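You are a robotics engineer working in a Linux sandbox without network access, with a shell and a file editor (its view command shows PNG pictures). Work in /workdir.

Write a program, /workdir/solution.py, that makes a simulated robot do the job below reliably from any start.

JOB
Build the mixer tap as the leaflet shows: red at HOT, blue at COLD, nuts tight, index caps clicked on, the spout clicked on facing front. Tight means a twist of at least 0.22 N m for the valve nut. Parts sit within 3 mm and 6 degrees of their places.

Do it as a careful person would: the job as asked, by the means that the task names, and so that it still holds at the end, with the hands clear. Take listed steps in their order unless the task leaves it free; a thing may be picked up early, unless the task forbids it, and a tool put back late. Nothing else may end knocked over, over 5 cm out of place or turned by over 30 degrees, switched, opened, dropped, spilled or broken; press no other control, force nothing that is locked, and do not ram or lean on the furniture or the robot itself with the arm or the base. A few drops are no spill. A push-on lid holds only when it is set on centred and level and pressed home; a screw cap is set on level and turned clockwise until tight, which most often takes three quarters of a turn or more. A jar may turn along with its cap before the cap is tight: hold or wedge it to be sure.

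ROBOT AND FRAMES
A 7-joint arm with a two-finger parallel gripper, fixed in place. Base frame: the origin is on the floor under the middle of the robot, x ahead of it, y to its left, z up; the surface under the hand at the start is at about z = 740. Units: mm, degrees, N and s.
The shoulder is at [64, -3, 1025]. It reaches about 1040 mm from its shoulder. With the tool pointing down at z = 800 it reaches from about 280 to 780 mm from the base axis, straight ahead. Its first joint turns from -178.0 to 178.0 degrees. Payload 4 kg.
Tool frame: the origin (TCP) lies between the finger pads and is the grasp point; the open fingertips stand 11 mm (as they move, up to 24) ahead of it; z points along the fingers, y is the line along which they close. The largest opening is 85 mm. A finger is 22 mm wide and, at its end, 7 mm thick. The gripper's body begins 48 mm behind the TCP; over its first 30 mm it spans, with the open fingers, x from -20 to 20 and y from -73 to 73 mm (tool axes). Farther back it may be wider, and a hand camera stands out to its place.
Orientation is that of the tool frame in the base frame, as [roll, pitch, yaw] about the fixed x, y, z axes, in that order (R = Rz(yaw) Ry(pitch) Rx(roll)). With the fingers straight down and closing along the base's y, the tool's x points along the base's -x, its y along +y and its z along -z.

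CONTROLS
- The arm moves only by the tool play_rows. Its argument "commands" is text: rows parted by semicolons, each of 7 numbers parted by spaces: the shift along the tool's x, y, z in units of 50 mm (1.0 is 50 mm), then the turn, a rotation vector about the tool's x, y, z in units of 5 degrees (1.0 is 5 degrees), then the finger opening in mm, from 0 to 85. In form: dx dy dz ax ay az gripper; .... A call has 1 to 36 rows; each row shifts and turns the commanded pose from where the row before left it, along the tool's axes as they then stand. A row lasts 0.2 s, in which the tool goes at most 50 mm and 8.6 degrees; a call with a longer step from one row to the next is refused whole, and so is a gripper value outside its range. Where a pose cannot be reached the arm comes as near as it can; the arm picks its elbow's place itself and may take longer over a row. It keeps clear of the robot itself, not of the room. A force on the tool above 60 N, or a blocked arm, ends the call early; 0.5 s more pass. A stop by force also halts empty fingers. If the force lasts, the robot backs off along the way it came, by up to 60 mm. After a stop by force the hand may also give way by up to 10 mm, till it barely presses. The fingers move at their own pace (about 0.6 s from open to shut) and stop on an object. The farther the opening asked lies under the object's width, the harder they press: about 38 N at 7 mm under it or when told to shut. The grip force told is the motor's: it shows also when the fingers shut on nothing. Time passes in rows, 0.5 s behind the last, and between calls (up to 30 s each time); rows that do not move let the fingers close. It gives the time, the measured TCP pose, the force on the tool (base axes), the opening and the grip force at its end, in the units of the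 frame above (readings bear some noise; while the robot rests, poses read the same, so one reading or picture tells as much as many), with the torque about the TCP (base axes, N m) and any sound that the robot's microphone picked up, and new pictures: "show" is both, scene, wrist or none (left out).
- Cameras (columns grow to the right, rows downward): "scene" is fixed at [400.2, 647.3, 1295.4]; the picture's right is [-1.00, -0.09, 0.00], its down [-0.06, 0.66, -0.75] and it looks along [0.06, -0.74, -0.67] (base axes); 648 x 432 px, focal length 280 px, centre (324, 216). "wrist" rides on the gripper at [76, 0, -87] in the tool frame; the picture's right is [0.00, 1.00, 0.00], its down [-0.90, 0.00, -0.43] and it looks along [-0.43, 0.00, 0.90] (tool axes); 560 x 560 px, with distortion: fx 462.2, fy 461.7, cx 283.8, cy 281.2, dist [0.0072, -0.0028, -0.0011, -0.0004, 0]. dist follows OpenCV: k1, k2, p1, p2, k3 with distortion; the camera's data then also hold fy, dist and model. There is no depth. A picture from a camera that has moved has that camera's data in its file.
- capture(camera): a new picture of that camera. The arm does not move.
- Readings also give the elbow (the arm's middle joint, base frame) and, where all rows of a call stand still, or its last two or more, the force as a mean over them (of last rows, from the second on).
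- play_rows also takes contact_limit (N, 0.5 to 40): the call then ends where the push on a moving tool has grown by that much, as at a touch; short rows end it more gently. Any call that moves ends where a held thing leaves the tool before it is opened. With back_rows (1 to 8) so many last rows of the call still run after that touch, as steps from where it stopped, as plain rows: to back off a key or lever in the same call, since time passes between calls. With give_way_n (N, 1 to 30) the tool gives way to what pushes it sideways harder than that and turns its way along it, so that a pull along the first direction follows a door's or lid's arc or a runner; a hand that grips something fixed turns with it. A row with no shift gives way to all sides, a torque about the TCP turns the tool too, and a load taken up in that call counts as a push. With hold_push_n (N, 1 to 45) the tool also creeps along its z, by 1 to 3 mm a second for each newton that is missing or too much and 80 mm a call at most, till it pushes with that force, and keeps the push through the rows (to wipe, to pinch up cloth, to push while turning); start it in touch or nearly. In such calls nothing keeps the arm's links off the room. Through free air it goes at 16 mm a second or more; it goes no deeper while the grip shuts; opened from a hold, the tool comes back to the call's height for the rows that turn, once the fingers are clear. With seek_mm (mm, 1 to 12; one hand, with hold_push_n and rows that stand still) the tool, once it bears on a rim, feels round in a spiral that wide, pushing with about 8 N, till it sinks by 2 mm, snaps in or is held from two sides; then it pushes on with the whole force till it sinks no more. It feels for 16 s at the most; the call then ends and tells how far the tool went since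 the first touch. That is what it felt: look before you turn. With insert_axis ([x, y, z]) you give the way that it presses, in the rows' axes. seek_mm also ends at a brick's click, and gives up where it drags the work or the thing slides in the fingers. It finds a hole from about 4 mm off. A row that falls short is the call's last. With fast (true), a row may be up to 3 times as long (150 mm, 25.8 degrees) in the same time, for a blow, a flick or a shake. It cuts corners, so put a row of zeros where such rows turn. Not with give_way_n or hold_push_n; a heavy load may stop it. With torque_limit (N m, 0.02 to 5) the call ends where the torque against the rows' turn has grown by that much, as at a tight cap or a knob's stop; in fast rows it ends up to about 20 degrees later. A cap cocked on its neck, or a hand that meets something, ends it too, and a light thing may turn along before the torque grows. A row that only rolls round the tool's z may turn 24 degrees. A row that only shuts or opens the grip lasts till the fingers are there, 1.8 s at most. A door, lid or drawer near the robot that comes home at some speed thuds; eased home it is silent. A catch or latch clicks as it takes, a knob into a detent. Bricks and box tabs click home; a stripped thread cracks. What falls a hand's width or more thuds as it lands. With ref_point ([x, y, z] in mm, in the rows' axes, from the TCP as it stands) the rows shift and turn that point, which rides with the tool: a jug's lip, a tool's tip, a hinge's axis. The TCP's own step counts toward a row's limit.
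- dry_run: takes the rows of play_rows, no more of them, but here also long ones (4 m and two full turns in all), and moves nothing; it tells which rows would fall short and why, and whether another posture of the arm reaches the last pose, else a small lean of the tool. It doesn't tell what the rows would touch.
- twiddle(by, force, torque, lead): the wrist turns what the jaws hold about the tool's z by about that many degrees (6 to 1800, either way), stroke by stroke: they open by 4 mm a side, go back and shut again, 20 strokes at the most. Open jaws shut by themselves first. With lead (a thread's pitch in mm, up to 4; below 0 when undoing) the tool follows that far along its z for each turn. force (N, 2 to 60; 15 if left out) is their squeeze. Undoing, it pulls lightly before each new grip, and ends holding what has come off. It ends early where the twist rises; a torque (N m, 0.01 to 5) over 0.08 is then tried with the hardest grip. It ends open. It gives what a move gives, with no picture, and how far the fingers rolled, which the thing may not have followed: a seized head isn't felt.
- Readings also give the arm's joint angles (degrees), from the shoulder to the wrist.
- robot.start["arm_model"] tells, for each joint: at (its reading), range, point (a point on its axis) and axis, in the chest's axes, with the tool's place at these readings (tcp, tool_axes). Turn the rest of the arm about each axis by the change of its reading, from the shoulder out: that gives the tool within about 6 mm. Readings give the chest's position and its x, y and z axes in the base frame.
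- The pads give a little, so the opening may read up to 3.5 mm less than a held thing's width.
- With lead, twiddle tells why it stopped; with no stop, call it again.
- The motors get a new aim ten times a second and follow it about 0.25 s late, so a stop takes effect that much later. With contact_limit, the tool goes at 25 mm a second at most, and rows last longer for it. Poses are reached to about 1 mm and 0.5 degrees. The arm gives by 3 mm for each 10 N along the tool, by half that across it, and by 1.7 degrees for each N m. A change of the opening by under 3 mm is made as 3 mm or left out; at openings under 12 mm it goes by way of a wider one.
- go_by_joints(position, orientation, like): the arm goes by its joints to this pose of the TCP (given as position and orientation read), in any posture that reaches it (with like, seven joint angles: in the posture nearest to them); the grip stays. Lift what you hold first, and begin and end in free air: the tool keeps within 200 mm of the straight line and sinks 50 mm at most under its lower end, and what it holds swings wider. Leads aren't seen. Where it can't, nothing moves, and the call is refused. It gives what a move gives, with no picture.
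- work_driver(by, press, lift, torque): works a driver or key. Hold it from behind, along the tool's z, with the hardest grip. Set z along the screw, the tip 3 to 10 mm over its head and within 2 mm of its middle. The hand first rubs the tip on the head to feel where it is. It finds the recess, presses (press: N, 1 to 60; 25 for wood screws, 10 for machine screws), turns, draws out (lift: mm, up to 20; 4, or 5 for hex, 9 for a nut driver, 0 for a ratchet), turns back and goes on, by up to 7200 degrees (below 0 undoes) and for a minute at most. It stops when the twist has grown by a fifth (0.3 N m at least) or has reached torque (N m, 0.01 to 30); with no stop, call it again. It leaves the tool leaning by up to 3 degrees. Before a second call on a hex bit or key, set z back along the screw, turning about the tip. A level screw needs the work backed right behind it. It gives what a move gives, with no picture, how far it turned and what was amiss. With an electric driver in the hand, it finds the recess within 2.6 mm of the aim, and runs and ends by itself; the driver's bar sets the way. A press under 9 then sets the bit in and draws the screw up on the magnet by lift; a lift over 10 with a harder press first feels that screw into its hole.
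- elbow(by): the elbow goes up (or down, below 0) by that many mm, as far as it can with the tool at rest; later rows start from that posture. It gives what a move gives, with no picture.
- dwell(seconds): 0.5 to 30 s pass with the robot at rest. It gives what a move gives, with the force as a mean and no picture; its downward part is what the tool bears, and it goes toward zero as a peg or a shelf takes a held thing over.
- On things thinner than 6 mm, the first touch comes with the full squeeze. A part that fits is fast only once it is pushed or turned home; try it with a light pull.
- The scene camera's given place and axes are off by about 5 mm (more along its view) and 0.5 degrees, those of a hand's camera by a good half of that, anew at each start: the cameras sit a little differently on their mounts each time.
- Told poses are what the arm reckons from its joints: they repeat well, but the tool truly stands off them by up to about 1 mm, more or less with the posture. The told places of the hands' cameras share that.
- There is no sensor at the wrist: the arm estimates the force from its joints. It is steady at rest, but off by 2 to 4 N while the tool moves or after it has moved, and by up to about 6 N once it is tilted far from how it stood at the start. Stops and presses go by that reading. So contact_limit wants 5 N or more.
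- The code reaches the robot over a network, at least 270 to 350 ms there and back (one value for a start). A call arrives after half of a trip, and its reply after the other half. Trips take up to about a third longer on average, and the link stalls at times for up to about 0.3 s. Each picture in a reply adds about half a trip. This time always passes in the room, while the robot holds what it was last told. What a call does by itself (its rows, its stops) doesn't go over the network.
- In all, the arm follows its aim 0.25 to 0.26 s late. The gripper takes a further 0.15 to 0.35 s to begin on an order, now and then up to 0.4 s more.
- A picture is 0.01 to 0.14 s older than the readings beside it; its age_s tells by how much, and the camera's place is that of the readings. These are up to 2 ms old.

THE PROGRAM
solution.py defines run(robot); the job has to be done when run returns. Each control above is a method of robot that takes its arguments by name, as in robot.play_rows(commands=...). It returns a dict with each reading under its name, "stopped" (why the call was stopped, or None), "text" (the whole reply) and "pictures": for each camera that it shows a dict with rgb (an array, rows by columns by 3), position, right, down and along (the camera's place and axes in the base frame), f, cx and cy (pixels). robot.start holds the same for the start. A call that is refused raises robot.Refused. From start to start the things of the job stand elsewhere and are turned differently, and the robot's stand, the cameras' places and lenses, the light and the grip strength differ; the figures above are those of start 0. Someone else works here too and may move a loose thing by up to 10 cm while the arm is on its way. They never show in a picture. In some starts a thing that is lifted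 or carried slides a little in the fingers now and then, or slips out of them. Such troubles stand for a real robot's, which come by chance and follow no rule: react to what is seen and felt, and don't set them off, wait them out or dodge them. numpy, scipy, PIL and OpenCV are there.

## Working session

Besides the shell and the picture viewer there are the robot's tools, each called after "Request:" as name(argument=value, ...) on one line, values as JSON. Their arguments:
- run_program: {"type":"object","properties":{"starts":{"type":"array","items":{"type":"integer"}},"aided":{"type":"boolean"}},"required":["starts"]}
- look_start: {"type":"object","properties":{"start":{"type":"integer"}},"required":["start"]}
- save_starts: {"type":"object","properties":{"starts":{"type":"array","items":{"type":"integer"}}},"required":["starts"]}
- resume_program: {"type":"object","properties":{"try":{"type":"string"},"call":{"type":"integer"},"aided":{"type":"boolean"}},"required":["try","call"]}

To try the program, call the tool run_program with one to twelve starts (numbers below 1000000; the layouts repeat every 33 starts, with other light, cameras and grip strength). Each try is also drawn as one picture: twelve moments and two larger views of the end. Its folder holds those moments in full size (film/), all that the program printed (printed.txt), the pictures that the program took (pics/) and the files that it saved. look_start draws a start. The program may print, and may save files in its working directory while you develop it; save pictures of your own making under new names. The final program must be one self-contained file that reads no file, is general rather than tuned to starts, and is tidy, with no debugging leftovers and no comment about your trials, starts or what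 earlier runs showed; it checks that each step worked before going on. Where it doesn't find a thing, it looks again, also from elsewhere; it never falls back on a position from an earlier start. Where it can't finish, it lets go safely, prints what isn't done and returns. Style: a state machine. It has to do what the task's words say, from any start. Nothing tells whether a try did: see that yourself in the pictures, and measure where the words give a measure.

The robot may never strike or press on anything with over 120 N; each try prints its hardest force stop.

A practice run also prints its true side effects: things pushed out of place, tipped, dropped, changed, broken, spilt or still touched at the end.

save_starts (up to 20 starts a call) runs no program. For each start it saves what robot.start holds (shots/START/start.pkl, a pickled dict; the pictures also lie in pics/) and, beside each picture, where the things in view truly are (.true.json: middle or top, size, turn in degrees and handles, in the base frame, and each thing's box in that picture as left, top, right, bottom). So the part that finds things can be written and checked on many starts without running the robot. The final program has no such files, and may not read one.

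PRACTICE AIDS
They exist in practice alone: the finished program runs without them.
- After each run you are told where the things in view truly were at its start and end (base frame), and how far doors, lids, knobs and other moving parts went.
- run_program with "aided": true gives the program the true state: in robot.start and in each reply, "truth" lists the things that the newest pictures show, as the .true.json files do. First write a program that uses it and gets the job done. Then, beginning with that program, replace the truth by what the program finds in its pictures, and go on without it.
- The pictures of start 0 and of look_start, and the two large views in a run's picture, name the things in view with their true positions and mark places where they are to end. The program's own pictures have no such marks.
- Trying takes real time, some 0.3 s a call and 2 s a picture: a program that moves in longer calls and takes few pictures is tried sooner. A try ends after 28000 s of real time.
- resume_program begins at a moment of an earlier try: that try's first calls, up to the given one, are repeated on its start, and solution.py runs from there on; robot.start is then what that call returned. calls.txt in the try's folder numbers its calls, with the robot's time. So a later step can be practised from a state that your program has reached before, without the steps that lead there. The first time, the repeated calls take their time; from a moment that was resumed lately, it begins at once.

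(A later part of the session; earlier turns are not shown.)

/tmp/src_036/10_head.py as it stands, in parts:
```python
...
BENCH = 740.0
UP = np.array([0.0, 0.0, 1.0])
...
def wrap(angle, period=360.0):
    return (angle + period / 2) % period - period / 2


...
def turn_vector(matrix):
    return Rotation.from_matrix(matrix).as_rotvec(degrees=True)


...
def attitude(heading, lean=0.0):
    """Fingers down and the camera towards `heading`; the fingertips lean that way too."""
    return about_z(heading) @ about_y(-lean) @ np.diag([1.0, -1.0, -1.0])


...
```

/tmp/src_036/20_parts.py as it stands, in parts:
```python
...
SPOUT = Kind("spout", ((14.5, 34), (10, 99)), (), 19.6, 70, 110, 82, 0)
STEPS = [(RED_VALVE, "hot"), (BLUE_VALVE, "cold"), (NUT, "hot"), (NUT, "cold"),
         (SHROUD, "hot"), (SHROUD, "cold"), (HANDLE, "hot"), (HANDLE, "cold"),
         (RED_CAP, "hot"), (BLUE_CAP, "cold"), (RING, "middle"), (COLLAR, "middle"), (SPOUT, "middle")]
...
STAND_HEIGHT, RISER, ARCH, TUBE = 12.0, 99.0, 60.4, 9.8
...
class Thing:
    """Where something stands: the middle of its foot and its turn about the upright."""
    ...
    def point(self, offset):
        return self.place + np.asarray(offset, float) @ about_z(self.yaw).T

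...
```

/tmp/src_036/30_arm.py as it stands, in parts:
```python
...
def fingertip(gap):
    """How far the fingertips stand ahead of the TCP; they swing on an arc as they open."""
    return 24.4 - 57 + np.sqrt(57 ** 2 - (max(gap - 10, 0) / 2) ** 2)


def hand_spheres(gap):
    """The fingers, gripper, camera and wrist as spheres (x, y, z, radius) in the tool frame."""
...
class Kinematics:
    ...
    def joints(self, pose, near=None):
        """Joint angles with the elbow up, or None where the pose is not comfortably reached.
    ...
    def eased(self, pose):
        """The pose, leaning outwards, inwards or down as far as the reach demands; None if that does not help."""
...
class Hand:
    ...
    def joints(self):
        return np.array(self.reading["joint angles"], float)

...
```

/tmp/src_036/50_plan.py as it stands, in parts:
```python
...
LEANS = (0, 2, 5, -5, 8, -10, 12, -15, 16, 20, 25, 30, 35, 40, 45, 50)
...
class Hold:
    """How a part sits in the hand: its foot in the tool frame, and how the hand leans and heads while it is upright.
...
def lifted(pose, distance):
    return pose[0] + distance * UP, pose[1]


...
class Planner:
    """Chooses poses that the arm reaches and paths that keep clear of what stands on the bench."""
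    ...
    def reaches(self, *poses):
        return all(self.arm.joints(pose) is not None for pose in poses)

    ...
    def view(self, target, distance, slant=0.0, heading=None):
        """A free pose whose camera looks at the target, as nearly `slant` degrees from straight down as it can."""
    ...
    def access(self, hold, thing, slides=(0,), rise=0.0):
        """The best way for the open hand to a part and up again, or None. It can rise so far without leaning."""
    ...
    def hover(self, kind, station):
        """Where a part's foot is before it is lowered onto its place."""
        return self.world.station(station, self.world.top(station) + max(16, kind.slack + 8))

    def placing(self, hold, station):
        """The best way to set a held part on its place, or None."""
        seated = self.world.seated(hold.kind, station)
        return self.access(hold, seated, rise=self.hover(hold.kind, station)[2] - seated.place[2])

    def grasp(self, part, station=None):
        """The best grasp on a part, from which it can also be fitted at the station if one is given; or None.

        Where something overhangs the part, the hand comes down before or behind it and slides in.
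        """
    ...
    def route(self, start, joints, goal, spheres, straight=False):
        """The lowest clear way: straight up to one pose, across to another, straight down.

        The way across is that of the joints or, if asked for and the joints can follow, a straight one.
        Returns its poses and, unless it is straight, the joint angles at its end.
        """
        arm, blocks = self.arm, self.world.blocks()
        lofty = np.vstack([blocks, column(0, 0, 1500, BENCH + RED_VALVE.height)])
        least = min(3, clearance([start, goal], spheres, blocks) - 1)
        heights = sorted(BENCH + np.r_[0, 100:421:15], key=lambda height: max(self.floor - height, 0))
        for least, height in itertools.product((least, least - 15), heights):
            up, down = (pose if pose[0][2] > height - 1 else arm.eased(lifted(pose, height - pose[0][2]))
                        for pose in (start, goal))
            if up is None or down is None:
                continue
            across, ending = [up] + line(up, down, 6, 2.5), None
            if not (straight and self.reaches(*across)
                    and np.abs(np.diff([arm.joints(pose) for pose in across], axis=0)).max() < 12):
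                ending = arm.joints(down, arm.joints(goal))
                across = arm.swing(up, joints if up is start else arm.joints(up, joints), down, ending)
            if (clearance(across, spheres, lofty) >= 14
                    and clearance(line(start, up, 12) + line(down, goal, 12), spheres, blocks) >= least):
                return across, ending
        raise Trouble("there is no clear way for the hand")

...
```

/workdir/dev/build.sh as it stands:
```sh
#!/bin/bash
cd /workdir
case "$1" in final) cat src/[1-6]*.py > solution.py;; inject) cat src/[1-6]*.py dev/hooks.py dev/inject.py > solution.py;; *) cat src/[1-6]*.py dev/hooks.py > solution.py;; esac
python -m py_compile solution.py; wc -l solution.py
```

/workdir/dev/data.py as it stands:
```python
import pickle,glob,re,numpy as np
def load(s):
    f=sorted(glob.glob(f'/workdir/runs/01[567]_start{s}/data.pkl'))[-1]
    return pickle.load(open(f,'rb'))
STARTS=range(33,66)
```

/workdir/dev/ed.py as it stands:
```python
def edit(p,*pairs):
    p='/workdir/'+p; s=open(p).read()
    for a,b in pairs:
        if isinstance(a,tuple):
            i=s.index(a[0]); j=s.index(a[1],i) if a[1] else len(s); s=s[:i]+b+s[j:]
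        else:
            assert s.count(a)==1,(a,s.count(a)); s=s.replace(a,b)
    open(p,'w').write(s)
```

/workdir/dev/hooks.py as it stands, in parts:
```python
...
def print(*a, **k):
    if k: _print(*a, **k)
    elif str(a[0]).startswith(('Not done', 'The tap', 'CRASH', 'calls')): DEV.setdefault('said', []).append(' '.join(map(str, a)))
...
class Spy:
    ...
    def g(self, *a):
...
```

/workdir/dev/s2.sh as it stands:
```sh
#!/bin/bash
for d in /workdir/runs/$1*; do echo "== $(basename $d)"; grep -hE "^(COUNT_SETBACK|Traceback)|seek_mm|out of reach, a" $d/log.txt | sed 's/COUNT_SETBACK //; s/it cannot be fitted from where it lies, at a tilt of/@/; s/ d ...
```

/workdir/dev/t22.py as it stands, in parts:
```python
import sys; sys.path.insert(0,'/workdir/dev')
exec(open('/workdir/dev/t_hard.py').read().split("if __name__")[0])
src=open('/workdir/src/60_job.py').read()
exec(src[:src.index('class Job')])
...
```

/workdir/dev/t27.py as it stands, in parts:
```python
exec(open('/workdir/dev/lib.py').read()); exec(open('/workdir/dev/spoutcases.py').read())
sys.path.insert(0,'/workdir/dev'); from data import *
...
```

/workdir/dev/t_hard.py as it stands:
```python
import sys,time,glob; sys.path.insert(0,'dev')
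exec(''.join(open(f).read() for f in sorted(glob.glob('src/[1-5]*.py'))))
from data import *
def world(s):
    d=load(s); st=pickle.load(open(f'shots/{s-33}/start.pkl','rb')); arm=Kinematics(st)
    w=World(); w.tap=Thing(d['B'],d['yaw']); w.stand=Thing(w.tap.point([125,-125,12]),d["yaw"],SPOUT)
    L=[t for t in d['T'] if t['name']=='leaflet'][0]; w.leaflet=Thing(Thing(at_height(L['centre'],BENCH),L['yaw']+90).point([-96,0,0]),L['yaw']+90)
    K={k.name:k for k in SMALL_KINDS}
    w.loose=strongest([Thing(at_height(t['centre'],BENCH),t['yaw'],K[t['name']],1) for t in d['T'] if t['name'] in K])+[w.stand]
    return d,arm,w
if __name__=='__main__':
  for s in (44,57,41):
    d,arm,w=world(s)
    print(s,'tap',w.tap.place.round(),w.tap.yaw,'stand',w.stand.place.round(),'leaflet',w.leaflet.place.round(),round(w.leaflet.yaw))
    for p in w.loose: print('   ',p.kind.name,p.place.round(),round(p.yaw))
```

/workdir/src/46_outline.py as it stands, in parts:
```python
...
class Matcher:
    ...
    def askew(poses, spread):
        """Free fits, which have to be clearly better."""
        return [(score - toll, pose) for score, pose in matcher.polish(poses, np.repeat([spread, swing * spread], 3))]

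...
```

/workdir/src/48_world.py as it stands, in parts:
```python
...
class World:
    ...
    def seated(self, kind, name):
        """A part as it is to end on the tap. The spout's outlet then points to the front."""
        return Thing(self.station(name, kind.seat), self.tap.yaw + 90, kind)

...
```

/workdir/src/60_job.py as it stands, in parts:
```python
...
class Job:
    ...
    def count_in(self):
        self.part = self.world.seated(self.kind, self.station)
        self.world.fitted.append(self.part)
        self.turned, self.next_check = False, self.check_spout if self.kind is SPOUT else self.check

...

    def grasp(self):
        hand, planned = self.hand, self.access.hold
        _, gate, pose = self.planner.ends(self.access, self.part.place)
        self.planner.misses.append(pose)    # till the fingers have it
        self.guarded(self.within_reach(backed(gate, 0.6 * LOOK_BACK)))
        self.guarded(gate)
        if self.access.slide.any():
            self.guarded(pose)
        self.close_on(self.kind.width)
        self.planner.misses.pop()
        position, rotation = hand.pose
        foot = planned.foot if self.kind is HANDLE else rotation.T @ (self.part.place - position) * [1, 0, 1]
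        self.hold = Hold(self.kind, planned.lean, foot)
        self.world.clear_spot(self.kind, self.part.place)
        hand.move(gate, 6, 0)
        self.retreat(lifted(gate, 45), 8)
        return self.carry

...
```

```bash
cd /workdir && dev/s2.sh 038; awk '/^CARRY spout middle/{n++} n>=2' runs/038_start177/log.txt | sed 's/T \[[^]]*\]//' | cut -c1-260 | head -70
```

```text
== 038_start176
 spout DROP | spout @ 92 | spout the fingers closed to 24 mm, not on it |2 spout @ 92 |
== 038_start177
 handle cold SLIP | handle cold @ 180 | spout DROP | spout @ 104 | spout @ 92 |18 spout there is no clear way for the hand |
== 038_start178
 handle cold @ 0 | spout DROP | spout @ 82 |22 spout there is no free place to set it down |
== 038_start179
 spout DROP | spout @ 95 | spout @ 92 |
== 038_start180
 blue valve cold SLIP | spout DROP | spout @ 94 | spout @ 92 |
== 038_start181
 spout DROP |2 spout @ 92 |
== 038_start182
 spout DROP |2 spout @ 92 |
== 038_start183
 spout DROP | spout @ 91 | spout @ 92 |
CARRY spout middle
   #646 play t1592  aim [500.3, -246.4, 813.1] at [500.3, -246.8, 812.9] [179.9, 7.9, -55.9] F [-0.2, -0.4, -2.5]  g 20.5 q3 1 
      TRUE swan neck spout [546.0, -209.0, 797.0] yaw -45.0 tilt 92 [778.0, 815.0]
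   #647 capture 127
   #648 play t1601 {'contact_limit': 14.0} aim [500.3, -246.4, 813.1] at [499.9, -246.0, 989.5] [179.9, 7.9, -55.9] F [0.2, 0.1, -3.3]  g 20.5 q3 2 
   #649 play t1610  aim [500.3, -246.4, 990.0] at [529.0, -103.1, 989.7] [-134.9, -38.1, -1.6] F [-2.1, -0.7, -1.0]  g 20.5 q3 -36 
   #650 play t1616  aim [528.9, -103.2, 990.0] at [549.9, 3.8, 989.2] [179.1, -84.0, 91.1] F [-1.3, 0.6, -1.8]  g 20.5 q3 -52 
   #651 play t1618 {'contact_limit': 14.0} aim [550.4, 4.1, 990.0] at [549.9, 4.2, 973.8] [179.1, -84.1, 91.1] F [-2.4, 0.9, -2.6]  g 20.5 q3 -52 
FIT spout middle
   #652 play t1619  aim [550.4, 4.1, 974.5] at [549.9, 4.2, 973.9] [178.9, -84.1, 91.3] F [-2.5, 0.9, -2.6]  g 20.5 q3 -52 
      TRUE swan neck spout [491.0, 20.0, 969.0] yaw -90.0 tilt 1 [881.0, 1056.0]
   #653 capture 128
INJECT twist -8.0
   #654 play t1621  aim [550.4, 4.1, 974.5] at [547.2, 4.7, 973.7] [180.0, -83.7, 82.4] F [-0.1, 1.5, -2.0]  g 20.5 q3 -52 
   #655 play t1627 {'contact_limit': 10.0} aim [547.9, 4.5, 973.9] at [548.2, 4.9, 917.3] [179.2, -84.0, 83.2] F [-2.0, -0.5, -1.0]  g 20.5 q3 -50 
RELEASE spout middle
   #656 play t1629  aim [547.9, 4.5, 917.9] at [548.2, 4.8, 917.6] [179.0, -84.0, 83.3] F [-2.0, -0.6, -1.1]  g 20.5 q3 -50 
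   #657 play t1630  aim [547.9, 4.5, 917.3] at [547.2, 5.1, 917.6] [179.0, -84.0, 83.3] F [-2.6, 0.7, -0.4]  g 33.5 q3 -50 
   #658 play t1633  aim [547.9, 4.5, 917.3] at [537.5, -69.7, 925.3] [179.2, -84.0, 83.2] F [-1.2, 0.6, -0.1]  g 33.5 q3 -49 
CHECK_SPOUT spout middle
   #659 play t1635  aim [537.6, -69.4, 925.1] at [537.5, -69.7, 925.3] [179.2, -84.0, 83.1] F [-1.2, 0.6, 0.0]  g 84.9 q3 -49 
   #660 play t1644 {'contact_limit': 14.0} aim [537.6, -69.4, 925.1] at [537.3, -68.6, 1125.1] [179.8, -74.2, 82.4] F [-0.1, -0.2, -0.3]  g 84.9 q3 -54 
   #661 play t1646 {'contact_limit': 14.0} aim [537.6, -69.4, 1125.0] at [537.9, -68.9, 1139.6] [166.3, -73.5, 95.4] F [-2.6, -1.6, -1.0]  g 84.9 q3 -56 
   #662 play t1648 {'contact_limit': 14.0} aim [537.6, -69.4, 1140.0] at [537.4, -69.4, 1155.2] [153.0, -72.2, 108.1] F [-1.2, 0.7, -0.8]  g 84.9 q3 -57 
SETBACK spout middle there is no clear way for the hand
COUNT_SETBACK spout middle there is no clear way for the hand
WITHDRAW spout middle
   #663 play t1650  aim [537.6, -69.4, 1155.0] at [537.5, -69.4, 1155.0] [153.1, -72.2, 108.1] F [-1.2, 0.7, -0.9]  g 84.9 q3 -57 
CHECK_SPOUT spout middle
   #664 play t1651  aim [537.6, -69.4, 1155.0] at [537.4, -69.4, 1155.0] [153.1, -72.2, 108.1] F [-1.2, 0.7, -0.8]  g 84.9 q3 -57 
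SETBACK spout middle there is no clear way for the hand
COUNT_SETBACK spout middle there is no clear way for the hand
WITHDRAW spout middle
   #665 play t1652  aim [537.6, -69.4, 1155.0] at [537.5, -69.4, 1155.0] [153.1, -72.2, 108.1] F [-1.2, 0.7, -0.7]  g 84.9 q3 -57 
CHECK_SPOUT spout middle
   #666 play t1654  aim [537.6, -69.4, 1155.0] at [537.5, -69.4, 1155.0] [153.1, -72.2, 108.1] F [-1.3, 0.7, -0.8]  g 84.9 q3 -57 
SETBACK spout middle there is no clear way for the hand
COUNT_SETBACK spout middle there is no clear way for the hand
WITHDRAW spout middle
   #667 play t1655  aim [537.6, -69.4, 1155.0] at [537.4, -69.4, 1155.0] [153.1, -72.2, 108.1] F [-1.2, 0.8, -0.7]  g 84.9 q3 -57 
CHECK_SPOUT spout middle
   #668 play t1656  aim [537.6, -69.4, 1155.0] at [537.5, -69.4, 1155.0] [153.1, -72.2, 108.1] F [-1.3, 0.8, -0.7]  g 84.9 q3 -57 
SETBACK spout middle there is no clear way for the hand
COUNT_SETBACK spout middle there is no clear way for the hand
WITHDRAW spout middle
   #669 play t1658  aim [537.6, -69.4, 1155.0] at [537.4, -69.4, 1155.0] [153.1, -72.2, 108.1] F [-1.3, 0.8, -0.7]  g 84.9 q3 -57 
CHECK_SPOUT spout middle
   #670 play t1659  aim [537.6, -69.4, 1155.0] at [537.4, -69.4, 1155.0] [153.1, -72.2, 108.1] F [-1.2, 0.9, -0.8]  g 84.9 q3 -57 
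SETBACK spout middle there is no clear way for the hand
COUNT_SETBACK spout middle there is no clear way for the hand
WITHDRAW spout middle
   #671 play t1661  aim [537.6, -69.4, 1155.0] at [537.5, -69.4, 1155.0] [153.1, -72.2, 108.1] F [-1.1, 0.8, -0.8]  g 84.9 q3 -57 
CHECK_SPOUT spout middle
   #672 play t1662  aim [537.6, -69.4, 1155.0] at [537.5, -69.4, 1155.0] [153.1, -72.2, 108.1] F [-1.2, 0.8, -0.6]  g 84.9 q3 -57 
SETBACK spout middle there is no clear way for the hand
COUNT_SETBACK spout middle there is no clear way for the hand
WITHDRAW spout middle
   #673 play t1664  aim [537.6, -69.4, 1155.0] at [537.4, -69.4, 1155.0] [153.1, -72.2, 108.1] F [-1.2, 0.8, -0.7]  g 84.9 q3 -57 
CHECK_SPOUT spout middle
   #674 play t1665  aim [537.6, -69.4, 1155.0] at [537.4, -69.4, 1155.0] [153.1, -72.2, 108.1] F [-1.2, 0.8, -0.7]  g 84.9 q3 -57 
SETBACK spout middle there is no clear way for the hand
COUNT_SETBACK spout middle there is no clear way for the hand
WITHDRAW spout middle
   #675 play t1666  aim [537.6, -69.4, 1155.0] at [537.4, -69.4, 1155.0] [153.1, -72.2, 108.1] F [-1.2, 0.8, -0.6]  g 84.9 q3 -57 
CHECK_SPOUT spout middle
   #676 play t1668  aim [537.6, -69.4, 1155.0] at [537.5, -69.4, 1155.0] [153.1, -72.2, 108.1] F [-1.2, 0.8, -0.6]  g 84.9 q3 -57 
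SETBACK spout middle there is no clear way for the hand
COUNT_SETBACK spout middle there is no clear way for the hand
WITHDRAW spout middle
   #677 play t1669  aim [537.6, -69.4, 1155.0] at [537.5, -69.4, 1155.0] [153.1, -72.2, 108.1] F [-1.3, 0.9, -0.6]  g 84.9 q3 -57 
```

```bash
cd /workdir && grep -E "^[A-Z]|TRUE swan|fallen|hold lean|suspects" runs/038_start178/log.txt | grep -A26 "INJECT spout" | cut -c1-250; tail -8 runs/038_start178/log.txt | cut -c1-250
```

```text
INJECT spout [709.2, -339.0, 819.9]
SETBACK spout middle it was let go
      TRUE swan neck spout [698.0, -285.0, 860.0] yaw -174.0 tilt 21 [754.0, 967.0]
COUNT_SETBACK spout middle it was let go
WITHDRAW spout middle
SEARCH spout middle
      TRUE swan neck spout [644.0, -349.0, 769.0] yaw 176.0 tilt 78 [732.0, 806.0]
EXAMINE spout middle
   suspects [([658.6, -405.5, 769.4], 89, 0.13), ([658.2, -406.3, 764.4], 83, 0.11), ([660.7, -406.0, 763.9], 85, 0.09)]
COUNT_SETBACK spout middle it cannot be fitted from where it lies, at a tilt of 82 degrees
PICK_UP spout middle
   fallen [658.6, -405.6, 767.8] axis [0.98, 0.17, 0.14] S 0.11
SET_DOWN spout middle
   hold lean -81 [114.3, 57.6, 34.1] [-90]
SETBACK spout middle there is no free place to set it down
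COUNT_SETBACK spout middle there is no free place to set it down
SET_DOWN spout middle
   hold lean -81 [114.3, 57.6, 34.1] [-90]
SETBACK spout middle there is no free place to set it down
COUNT_SETBACK spout middle there is no free place to set it down
SET_DOWN spout middle
   hold lean -81 [114.3, 57.6, 34.1] [-90]
SETBACK spout middle there is no free place to set it down
COUNT_SETBACK spout middle there is no free place to set it down
SET_DOWN spout middle
   hold lean -81 [114.3, 57.6, 34.1] [-90]
SETBACK spout middle there is no free place to set it down
SET_DOWN spout middle
   hold lean -81 [114.3, 57.6, 34.1] [-90]
SETBACK spout middle there is no free place to set it down
COUNT_SETBACK spout middle there is no free place to set it down
LET_GO spout middle
   #568 play t1392 {'contact_limit': 10.0} aim [695.2, -389.5, 833.1] at [695.1, -389.6, 788.5] [-172.8, -2.1, -141.1] F [-1.0, 0.7, 1.9] T [-0.18, -0.02, -0.28] g 22.8 q3 2 stopped in row 14: TOUCH
   #569 play t1393  aim [695.2, -389.5, 788.5] at [695.5, -389.5, 788.5] [-172.3, -2.3, -141.2] F [-1.9, 1.3, 1.3] T [-0.19, -0.2, -0.2] g 37.2 q3 2 
   #570 play t1397 {'contact_limit': 14.0} aim [695.2, -389.5, 788.5] at [691.5, -379.2, 862.7] [-172.4, -2.4, -141.2] F [1.1, 1.8, 0.3] T [-0.16, 0.19, -0.23] g 37.2 q3 2 
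```

```bash
cd /workdir && cat > dev/t28.py <<'EOF'
import sys; sys.path.insert(0,'/workdir/dev')
exec(open('/workdir/dev/t_hard.py').read().split('if __name__')[0])
seen=set()
for s in range(33,66):
    d,arm,w=world(s); w.loose=[]; w.fitted=[w.seated(k,st) for k,st in STEPS[:12]]; P=Planner(arm,w); out=[]
    for spin in (0,180):
        ok=[]
        for lean in range(-129,130,3):
            if abs(lean)<36: continue
            R=attitude(spin,lean); h=Hold(SPOUT,lean,R.T@(-SPOUT.waist*UP)+[0,0,fingertip(19.6)-9],spin)
            if P.placing(h,'middle'): ok.append(lean)
        out.append([(g[0],g[-1]) for g in np.split(ok,np.where(np.diff(ok)>3)[0]+1) if len(g)])
    print(s-33,w.tap.place[:2].round(),str(out).replace('np.int64',''))
EOF
export OMP_NUM_THREADS=1 OPENBLAS_NUM_THREADS=1; python dev/t28.py
```

```text
0 [600.  70.] [[((-72), (-42)), ((42), (84))], [((-72), (-42)), ((42), (72))]]
1 [550.  20.] [[((-72), (-42)), ((42), (84))], [((-72), (-42)), ((42), (84))]]
2 [600.  70.] [[((-72), (-42)), ((42), (84))], [((-72), (-42)), ((42), (72))]]
3 [600.  20.] [[((-72), (-42)), ((42), (84))], [((-72), (-42)), ((42), (81))]]
4 [600.  70.] [[((-72), (-42)), ((42), (84))], [((-72), (-42)), ((42), (72))]]
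5 [550.  70.] [[((-72), (-42)), ((42), (84))], [((-72), (-42)), ((42), (75))]]
6 [ 120. -550.] [[((-72), (-42)), ((42), (84))], [((-72), (-42)), ((42), (72))]]
7 [600. -30.] [[((-72), (-42)), ((42), (78))], [((-72), (-42)), ((42), (84))]]
8 [600. -80.] [[((-72), (-42)), ((42), (69))], [((-69), (-42)), ((42), (84))]]
9 [550.  70.] [[((-72), (-42)), ((42), (84))], [((-72), (-42)), ((42), (75))]]
10 [550.  20.] [[((-72), (-42)), ((42), (84))], [((-72), (-42)), ((42), (84))]]
11 [600.  70.] [[((-72), (-42)), ((42), (84))], [((-72), (-42)), ((42), (72))]]
12 [550.  20.] [[((-72), (-42)), ((42), (84))], [((-72), (-42)), ((42), (84))]]
13 [ 600. -230.] [[((-72), (-42))], [((42), (84))]]
14 [600. -80.] [[((-72), (-42)), ((42), (69))], [((-69), (-42)), ((42), (84))]]
15 [650. -30.] [[((-72), (-42)), ((42), (75))], [((-72), (-42)), ((42), (84))]]
16 [600.  70.] [[((-72), (-42)), ((42), (84))], [((-72), (-42)), ((42), (72))]]
17 [600. -30.] [[((-72), (-42)), ((42), (78))], [((-72), (-42)), ((42), (84))]]
18 [600. -30.] [[((-72), (-42)), ((42), (78))], [((-72), (-42)), ((42), (84))]]
19 [550.  70.] [[((-72), (-42)), ((42), (84))], [((-72), (-42)), ((42), (75))]]
20 [600. 170.] [[((-45), (-42)), ((42), (84))], [((-72), (-42)), ((42), (45))]]
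21 [600.  70.] [[((-72), (-42)), ((42), (84))], [((-72), (-42)), ((42), (72))]]
22 [600.  20.] [[((-72), (-42)), ((42), (84))], [((-72), (-42)), ((42), (81))]]
23 [600.  70.] [[((-72), (-42)), ((42), (84))], [((-72), (-42)), ((42), (72))]]
24 [600. -30.] [[((-72), (-42)), ((42), (81))], [((-72), (-42)), ((42), (84))]]
25 [650.  20.] [[((-72), (-42)), ((42), (84))], [((-72), (-42)), ((42), (78))]]
26 [600. -80.] [[((-72), (-42)), ((42), (69))], [((-69), (-42)), ((42), (84))]]
27 [600.  20.] [[((-72), (-42)), ((42), (84))], [((-72), (-42)), ((42), (81))]]
28 [600.  70.] [[((-72), (-42)), ((42), (84))], [((-72), (-42)), ((42), (72))]]
29 [600.  70.] [[((-72), (-42)), ((42), (84))], [((-72), (-42)), ((42), (72))]]
30 [600.  70.] [[((-72), (-42)), ((42), (84))], [((-72), (-42)), ((42), (72))]]
31 [600. -30.] [[((-72), (-42)), ((42), (78))], [((-72), (-42)), ((42), (84))]]
32 [  70. -550.] [[((-72), (-42)), ((42), (84))], [((-72), (-42)), ((42), (84))]]
```

```bash
cd /workdir && cat > dev/t29.py <<'EOF'
import sys; sys.path.insert(0,'/workdir/dev')
exec(open('/workdir/dev/t_hard.py').read().split('if __name__')[0])
d,arm,w=world(33+177%33); w.loose=[]; w.fitted=[w.seated(k,st) for k,st in STEPS]; P=Planner(arm,w)
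def PO(p,o): return np.array(p,float),Rotation.from_euler('xyz',o,degrees=True).as_matrix()
def ik(pose,q3):
    out=[]; rng=np.random.default_rng(0)
    for _ in range(30):
        f=lambda x:np.r_[(lambda p:np.r_[p[0]-pose[0],5*turn_vector(p[1].T@pose[1])])(arm.pose(np.r_[x[:2],q3,x[2:]]))]
        r=least_squares(f,[rng.uniform(-60,60),30,90,rng.uniform(-170,170),rng.uniform(-100,100),rng.uniform(-170,170)])
        q=wrap(np.r_[r.x[:2],q3,r.x[2:]])
        if r.cost<1 and q[3]>0 and q[1]>0 and not any(np.abs(q-o).max()<3 for o in out): out.append(q)
    return out
part=w.fitted[-1]
goals=[P.view(part.point([0, ARCH, 80]), 330, 30, w.tap.yaw + side) for side in (-50, 50)]
for pose,q3 in ((PO([537.5,-69.7,925.3],[179.2,-84.0,83.1]),-49),(PO([537.3,-68.6,1125.1],[179.8,-74.2,82.4]),-54),(PO([537.4,-69.4,1155.2],[153.0,-72.2,108.1]),-57)):
    for q in ik(pose,q3):
        try: across,e=P.route(pose,q,goals[0],hand_spheres(85)); print(q.round(),'->',e.round(),across[0][0].round(),across[-1][0].round(),'low',min(p[0][2] for p in across).round())
        except Trouble as t: print(q.round(),t)
print(goals[0][0],arm.joints(goals[0]).round())
EOF
export OMP_NUM_THREADS=1 OPENBLAS_NUM_THREADS=1; python dev/t29.py
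```

```text
[-64.  75. -49.  77. -27.  82. 124.] -> [  61.   11.    0.  104.   50.   91. -123.] [ 538.  -70. 1125.] [ 402.  125. 1125.] low 1019.0
[-64.  75. -49.  77. 153. -82. -56.] -> [  61.   15.    0.  110.   51.   85. -130.] [538. -70. 990.] [ 402.  125. 1076.] low 948.0
[-65.  51. -54.  72. -33.  90. 105.] -> [  61.   11.    0.  102.   50.   93. -121.] [ 537.  -69. 1140.] [ 402.  125. 1140.] low 1029.0
[-65.  51. -54.  72. 147. -90. -75.] -> [  61.   15.    0.  110.   51.   85. -130.] [ 537.  -69. 1125.] [ 402.  125. 1076.] low 1042.0
[-67.  49. -57.  72. -34.  90. 110.] there is no clear way for the hand
[-67.  49. -57.  72. 146. -90. -70.] -> [  61.   15.    0.  110.   51.   85. -130.] [ 537.  -69. 1155.] [ 402.  125. 1076.] low 1047.0
[ 401.83168392  124.598206   1075.82761342] [  61.   15.    0.  110.   51.   85. -130.]
```

```bash
cd /workdir && python - <<'EOF'
exec(open('/workdir/dev/ed.py').read())
edit('src/50_plan.py',
("""        heights = sorted(BENCH + np.r_[0, 100:421:15], key=lambda height: max(self.floor - height, 0))
        for least, height in itertools.product((least, least - 15), heights):
            up, down = (pose if pose[0][2] > height - 1 else arm.eased(lifted(pose, height - pose[0][2]))
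                        for pose in (start, goal))
            if up is None or down is None:
                continue
""", """        heights = sorted(BENCH + np.r_[0, 100:420:15, 420:661:30], key=lambda height: max(self.floor - height, 0))

        def raised(pose, height):
            \"\"\"The pose at this height, or as near to it as the arm reaches.\"\"\"
            rises = np.arange(height - pose[0][2], 1, -30)
            return next(filter(None, (arm.eased(lifted(pose, rise)) for rise in rises)), pose)

        for least, height in itertools.product((least, least - 15), heights):
            up, down = raised(start, height), raised(goal, height)
"""),
(("    def placing(self, hold, station):", "    def grasp("), '''    def placing(self, hold, station):
        """The best way to set a held part on its place, or None. A spout that was picked up may go on askew."""
        seated = self.world.seated(hold.kind, station)
        rise = self.hover(hold.kind, station)[2] - seated.place[2]
        twists = (0, -25, 25) if hold.kind is SPOUT and abs(hold.lean) > max(LEANS) else (0,)
        ways = (self.access(hold, Thing(seated.place, seated.yaw + twist, hold.kind), rise=rise) for twist in twists)
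        return next(filter(None, ways), None)

'''))
edit('src/60_job.py',
("""        self.world.fitted.append(self.part)
""", """        if self.kind is SPOUT:
            self.part.yaw = self.access.heading - self.access.hold.spin
        self.world.fitted.append(self.part)
"""))
EOF
export OMP_NUM_THREADS=1 OPENBLAS_NUM_THREADS=1; python dev/t29.py; python dev/t28.py | grep -E "^(13|20|0) "
```

```text
[-64.  75. -49.  77. -27.  82. 124.] -> [  61.   11.    0.  104.   50.   91. -123.] [ 538.  -70. 1125.] [ 402.  125. 1125.] low 1019.0
[-64.  75. -49.  77. 153. -82. -56.] -> [  61.   15.    0.  110.   51.   85. -130.] [538. -70. 990.] [ 402.  125. 1076.] low 948.0
[-65.  51. -54.  72. -33.  90. 105.] -> [  61.   11.    0.  102.   50.   93. -121.] [ 537.  -69. 1140.] [ 402.  125. 1140.] low 1029.0
[-65.  51. -54.  72. 147. -90. -75.] -> [  61.   15.    0.  110.   51.   85. -130.] [ 537.  -69. 1125.] [ 402.  125. 1076.] low 1042.0
[-67.  49. -57.  72. -34.  90. 110.] -> [  61.   10.    0.  100.   51.   95. -118.] [ 537.  -69. 1160.] [ 402.  125. 1160.] low 1044.0
[-67.  49. -57.  72. 146. -90. -70.] -> [  61.   15.    0.  110.   51.   85. -130.] [ 537.  -69. 1155.] [ 402.  125. 1076.] low 1047.0
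[ 401.83168392  124.598206   1075.82761342] [  61.   15.    0.  110.   51.   85. -130.]
0 [600.  70.] [[((-87), (-42)), ((42), (84))], [((-87), (-42)), ((42), (93))]]
13 [ 600. -230.] [[((-78), (-42)), ((51), (87))], [((-87), (-51)), ((42), (96))]]
20 [600. 170.] [[((-87), (-51)), ((-45), (-42)), ((42), (96))], [((-72), (-42)), ((42), (45)), ((51), (96))]]
```

```bash
cd /workdir && dev/build.sh inject && sed -i 's/^CHANCE = .*/CHANCE = dict(valve=0, nut=0, shroud=0, handle=0, cap=0, ring=0, collar=0, spout=1)/' solution.py
```

```text
2152 solution.py
```

Request:
run_program(starts=[177,178,185,211,218,197], aided=true)

```text
start 177: the program ran to its end; ended at 3306 s after 1379 calls; force stops 0; side effects: none; picture: runs/039_start177/film.png
truly, at the start (base frame, mm): red valve middle [569.0, 397.0, 771.0], turned 126.0 degrees; valve shroud middle [601.0, 302.0, 753.0], turned 101.0 degrees; cross handle middle [388.0, 363.0, 750.0], turned 32.0 degrees; blue valve middle [424.0, 20.0, 771.0], turned -72.0 degrees; valve shroud middle [320.0, -64.0, 753.0], turned 148.0 degrees; cross handle middle [738.0, -215.0, 750.0], turned 41.0 degrees; bearing ring middle [415.0, 75.0, 744.0], turned 27.0 degrees; spout collar middle [475.0, -328.0, 747.0], turned -122.0 degrees; valve nut middle [549.0, 221.0, 748.0], turned -115.0 degrees; red index cap middle [380.0, 184.0, 747.0], turned -120.0 degrees; valve nut middle [424.0, -121.0, 748.0], turned 43.0 degrees; blue index cap middle [424.0, -195.0, 747.0], turned -88.0 degrees; swan neck spout middle [675.0, -46.0, 838.0], turned -180.0 degrees
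truly, at the end (base frame, mm): valve shroud middle [551.0, 109.0, 813.0], turned 106.0 degrees; cross handle middle [550.0, -71.0, 836.0], turned -90.0 degrees; valve shroud middle [549.0, -70.0, 813.0], turned 130.0 degrees; cross handle middle [551.0, 109.0, 836.0], turned 90.0 degrees; spout collar middle [550.0, 19.0, 815.0], turned -124.0 degrees; red index cap middle [550.0, 109.0, 855.0], turned -138.0 degrees; blue index cap middle [550.0, -70.0, 855.0], turned -68.0 degrees; swan neck spout middle [491.0, 20.0, 908.0], turned -90.0 degrees
calls 1379 sim 3306.0 real 2563 0 calls 1379 sim 3306.0 real 2563

start 178: the program ran to its end; ended at 1625 s after 644 calls; force stops 0; side effects: none; picture: runs/039_start178/film.png
truly, at the start (base frame, mm): red valve middle [697.0, -103.0, 771.0], turned -102.0 degrees; valve shroud middle [497.0, -24.0, 753.0], turned 23.0 degrees; cross handle middle [761.0, 54.0, 750.0], turned 4.0 degrees; blue valve middle [435.0, -377.0, 771.0], turned 129.0 degrees; valve shroud middle [452.0, -236.0, 753.0], turned -63.0 degrees; cross handle middle [688.0, -535.0, 750.0], turned -164.0 degrees; bearing ring middle [769.0, 150.0, 744.0], turned 6.0 degrees; spout collar middle [786.0, -572.0, 747.0], turned -68.0 degrees; valve nut middle [622.0, -14.0, 748.0], turned -126.0 degrees; red index cap middle [662.0, 71.0, 747.0], turned -65.0 degrees; valve nut middle [519.0, -463.0, 748.0], turned 20.0 degrees; blue index cap middle [619.0, -436.0, 747.0], turned 37.0 degrees; swan neck spout middle [725.0, -296.0, 838.0], turned 180.0 degrees
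truly, at the end (base frame, mm): valve shroud middle [600.0, -321.0, 813.0], turned -5.0 degrees; cross handle middle [600.0, -141.0, 836.0], turned 0.0 degrees; valve shroud middle [600.0, -141.0, 813.0], turned -60.0 degrees; cross handle middle [601.0, -321.0, 836.0], turned -90.0 degrees; spout collar middle [600.0, -231.0, 815.0], turned -27.0 degrees; red index cap middle [600.0, -140.0, 855.0], turned -87.0 degrees; blue index cap middle [600.0, -321.0, 855.0], turned 44.0 degrees; swan neck spout middle [541.0, -230.0, 908.0], turned -90.0 degrees
calls 644 sim 1624.5 real 963 0 calls 644 sim 1624.5 real 963

start 185: the program ran to its end; ended at 1673 s after 688 calls; force stops 0; side effects: none; picture: runs/039_start185/film.png
truly, at the start (base frame, mm): red valve middle [467.0, 111.0, 771.0], turned -139.0 degrees; valve shroud middle [702.0, 397.0, 753.0], turned 34.0 degrees; cross handle middle [434.0, 506.0, 750.0], turned 119.0 degrees; blue valve middle [804.0, -28.0, 771.0], turned -127.0 degrees; valve shroud middle [426.0, -97.0, 753.0], turned 58.0 degrees; cross handle middle [650.0, -163.0, 750.0], turned 60.0 degrees; bearing ring middle [463.0, 309.0, 744.0], turned -146.0 degrees; spout collar middle [489.0, -4.0, 747.0], turned 128.0 degrees; valve nut middle [620.0, 441.0, 748.0], turned -156.0 degrees; red index cap middle [603.0, 378.0, 747.0], turned -58.0 degrees; valve nut middle [646.0, -73.0, 748.0], turned -114.0 degrees; blue index cap middle [667.0, -9.0, 747.0], turned -85.0 degrees; swan neck spout middle [725.0, 104.0, 838.0], turned 180.0 degrees
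truly, at the end (base frame, mm): valve shroud middle [599.0, 80.0, 813.0], turned 24.0 degrees; cross handle middle [600.0, 260.0, 836.0], turned 91.0 degrees; valve shroud middle [600.0, 261.0, 813.0], turned 101.0 degrees; cross handle middle [600.0, 80.0, 836.0], turned 91.0 degrees; spout collar middle [600.0, 171.0, 815.0], turned 179.0 degrees; red index cap middle [600.0, 260.0, 855.0], turned -68.0 degrees; blue index cap middle [600.0, 80.0, 855.0], turned 23.0 degrees; swan neck spout middle [541.0, 170.0, 908.0], turned -90.0 degrees
calls 687 sim 1672.9 real 988 0 calls 687 sim 1672.9 real 988

start 211: the program ran to its end; ended at 1648 s after 645 calls; force stops 0; side effects: none; picture: runs/039_start211/film.png
truly, at the start (base frame, mm): red valve middle [697.0, -103.0, 771.0], turned -102.0 degrees; valve shroud middle [497.0, -24.0, 753.0], turned 23.0 degrees; cross handle middle [761.0, 54.0, 750.0], turned 4.0 degrees; blue valve middle [436.0, -377.0, 771.0], turned 129.0 degrees; valve shroud middle [452.0, -236.0, 753.0], turned -63.0 degrees; cross handle middle [688.0, -535.0, 750.0], turned -164.0 degrees; bearing ring middle [769.0, 150.0, 744.0], turned 6.0 degrees; spout collar middle [786.0, -572.0, 747.0], turned -68.0 degrees; valve nut middle [622.0, -14.0, 748.0], turned -126.0 degrees; red index cap middle [662.0, 71.0, 747.0], turned -65.0 degrees; valve nut middle [519.0, -463.0, 748.0], turned 20.0 degrees; blue index cap middle [619.0, -436.0, 747.0], turned 37.0 degrees; swan neck spout middle [725.0, -296.0, 838.0], turned -180.0 degrees
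truly, at the end (base frame, mm): valve shroud middle [600.0, -320.0, 813.0], turned -5.0 degrees; cross handle middle [600.0, -139.0, 836.0], turned 0.0 degrees; valve shroud middle [600.0, -139.0, 813.0], turned -60.0 degrees; cross handle middle [600.0, -319.0, 836.0], turned -90.0 degrees; spout collar middle [600.0, -229.0, 815.0], turned -27.0 degrees; red index cap middle [600.0, -140.0, 855.0], turned -86.0 degrees; blue index cap middle [600.0, -319.0, 855.0], turned 44.0 degrees; swan neck spout middle [541.0, -231.0, 908.0], turned -89.0 degrees
calls 645 sim 1648.1 real 985 0 calls 645 sim 1648.1 real 985

start 218: the program ran to its end; ended at 3457 s after 1427 calls; force stops 0; side effects: none; picture: runs/039_start218/film.png
truly, at the start (base frame, mm): red valve middle [467.0, 111.0, 771.0], turned -139.0 degrees; valve shroud middle [702.0, 397.0, 753.0], turned 34.0 degrees; cross handle middle [433.0, 506.0, 750.0], turned 119.0 degrees; blue valve middle [804.0, -27.0, 771.0], turned -127.0 degrees; valve shroud middle [426.0, -97.0, 753.0], turned 58.0 degrees; cross handle middle [650.0, -163.0, 750.0], turned 60.0 degrees; bearing ring middle [463.0, 309.0, 744.0], turned -146.0 degrees; spout collar middle [489.0, -3.0, 747.0], turned 128.0 degrees; valve nut middle [620.0, 441.0, 748.0], turned -156.0 degrees; valve nut middle [646.0, -73.0, 748.0], turned -114.0 degrees; blue index cap middle [667.0, -9.0, 747.0], turned -85.0 degrees; swan neck spout middle [725.0, 104.0, 838.0], turned -180.0 degrees
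truly, at the end (base frame, mm): valve shroud middle [599.0, 80.0, 813.0], turned 31.0 degrees; cross handle middle [600.0, 261.0, 836.0], turned 90.0 degrees; valve shroud middle [599.0, 261.0, 813.0], turned 99.0 degrees; cross handle middle [599.0, 80.0, 836.0], turned 89.0 degrees; spout collar middle [600.0, 170.0, 815.0], turned 121.0 degrees; red index cap middle [600.0, 260.0, 855.0], turned -68.0 degrees; blue index cap middle [600.0, 80.0, 855.0], turned 27.0 degrees; swan neck spout middle [543.0, 196.0, 907.0], turned -115.0 degrees
Not done: spout (middle) 1 calls 1427 sim 3457.2 real 2904

start 197: the program ran to its end; ended at 1462 s after 606 calls; force stops 0; side effects: none; picture: runs/039_start197/film.png
truly, at the start (base frame, mm): red valve middle [106.0, -684.0, 771.0], turned 86.0 degrees; valve shroud middle [214.0, -671.0, 753.0], turned 9.0 degrees; cross handle middle [224.0, -357.0, 750.0], turned 165.0 degrees; blue valve middle [167.0, -443.0, 771.0], turned 52.0 degrees; valve shroud middle [-76.0, -448.0, 753.0], turned -93.0 degrees; cross handle middle [-262.0, -401.0, 750.0], turned 81.0 degrees; bearing ring middle [305.0, -656.0, 744.0], turned 138.0 degrees; spout collar middle [10.0, -459.0, 747.0], turned -180.0 degrees; valve nut middle [297.0, -589.0, 748.0], turned -158.0 degrees; red index cap middle [367.0, -530.0, 747.0], turned 13.0 degrees; valve nut middle [-168.0, -647.0, 748.0], turned -79.0 degrees; swan neck spout middle [4.0, -675.0, 838.0], turned 90.0 degrees
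truly, at the end (base frame, mm): valve shroud middle [-20.0, -549.0, 813.0], turned -161.0 degrees; cross handle middle [159.0, -550.0, 836.0], turned 180.0 degrees; valve shroud middle [160.0, -550.0, 813.0], turned -46.0 degrees; cross handle middle [-20.0, -550.0, 836.0], turned 91.0 degrees; spout collar middle [70.0, -551.0, 815.0], turned -127.0 degrees; red index cap middle [159.0, -550.0, 856.0], turned -7.0 degrees; blue index cap middle [-20.0, -550.0, 855.0], turned 141.0 degrees; swan neck spout middle [70.0, -491.0, 908.0], turned 180.0 degrees
calls 605 sim 1461.6 real 824 0 calls 605 sim 1461.6 real 824
```

```bash
cd /workdir; ls; ls runs | tail -20; cat dev/s2.sh; cat dev/build.sh; wc -l src/*.py
```

```text
__pycache__
dev
pics
runs
shots
solution.py
src
start0
view
037_start130
037_start132
037_start172
037_start173
037_start174
037_start175
038_start176
038_start177
038_start178
038_start179
038_start180
038_start181
038_start182
038_start183
039_start177
039_start178
039_start185
039_start197
039_start211
039_start218
#!/bin/bash
for d in /workdir/runs/$1*; do echo "== $(basename $d)"; grep -hE "^(COUNT_SETBACK|Traceback)|seek_mm|out of reach, a" $d/log.txt | sed 's/COUNT_SETBACK //; s/it cannot be fitted from where it lies, at a tilt of/@/; s/ degrees//; s/it was let go/DROP/; s/it slipped out of the fingers/SLIP/; s/.*seek_mm.: \([0-9]*\).*/SEEK \1/; s/.*out of reach, a.*/SHORT/; s/\(valve\|index\|cross\|bearing\) \(nut\|shroud\|cap\|handle\|ring\)/\2/; s/ middle//' | cut -c1-90 | uniq -c | awk '{if($1==1)$1=""; $1=$1; printf "%s |", $0}'; echo; done
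#!/bin/bash
cd /workdir
case "$1" in final) cat src/[1-6]*.py > solution.py;; inject) cat src/[1-6]*.py dev/hooks.py dev/inject.py > solution.py;; *) cat src/[1-6]*.py dev/hooks.py > solution.py;; esac
python -m py_compile solution.py; wc -l solution.py
    82 src/10_head.py
   130 src/20_parts.py
   223 src/30_arm.py
   197 src/40_eye.py
   134 src/45_find.py
   265 src/46_outline.py
    97 src/48_world.py
   355 src/50_plan.py
   575 src/60_job.py
  2058 total
```

```bash
cd /workdir; dev/s2.sh 039 | cut -c1-220 | head -150
```

```text
== 039_start177
 SEEK 5 | spout DROP |16 spout it is nowhere to be seen | spout @ 51 | spout @ 92 |
== 039_start178
 handle cold @ 0 | spout DROP | spout @ 91 | spout @ 92 |
== 039_start185
 handle hot the fingers closed to 0 mm, not on it | SEEK 5 | spout DROP | spout @ 74 | spout @ 92 |
== 039_start197
 spout DROP | spout @ 92 |
== 039_start211
 SEEK 5 | handle cold @ 0 | spout DROP | spout @ 93 | spout @ 92 |
== 039_start218
 spout DROP | spout @ 91 | spout @ 92 | SEEK 5 | spout it is not on the tap |17 spout it is nowhere to be seen |
```

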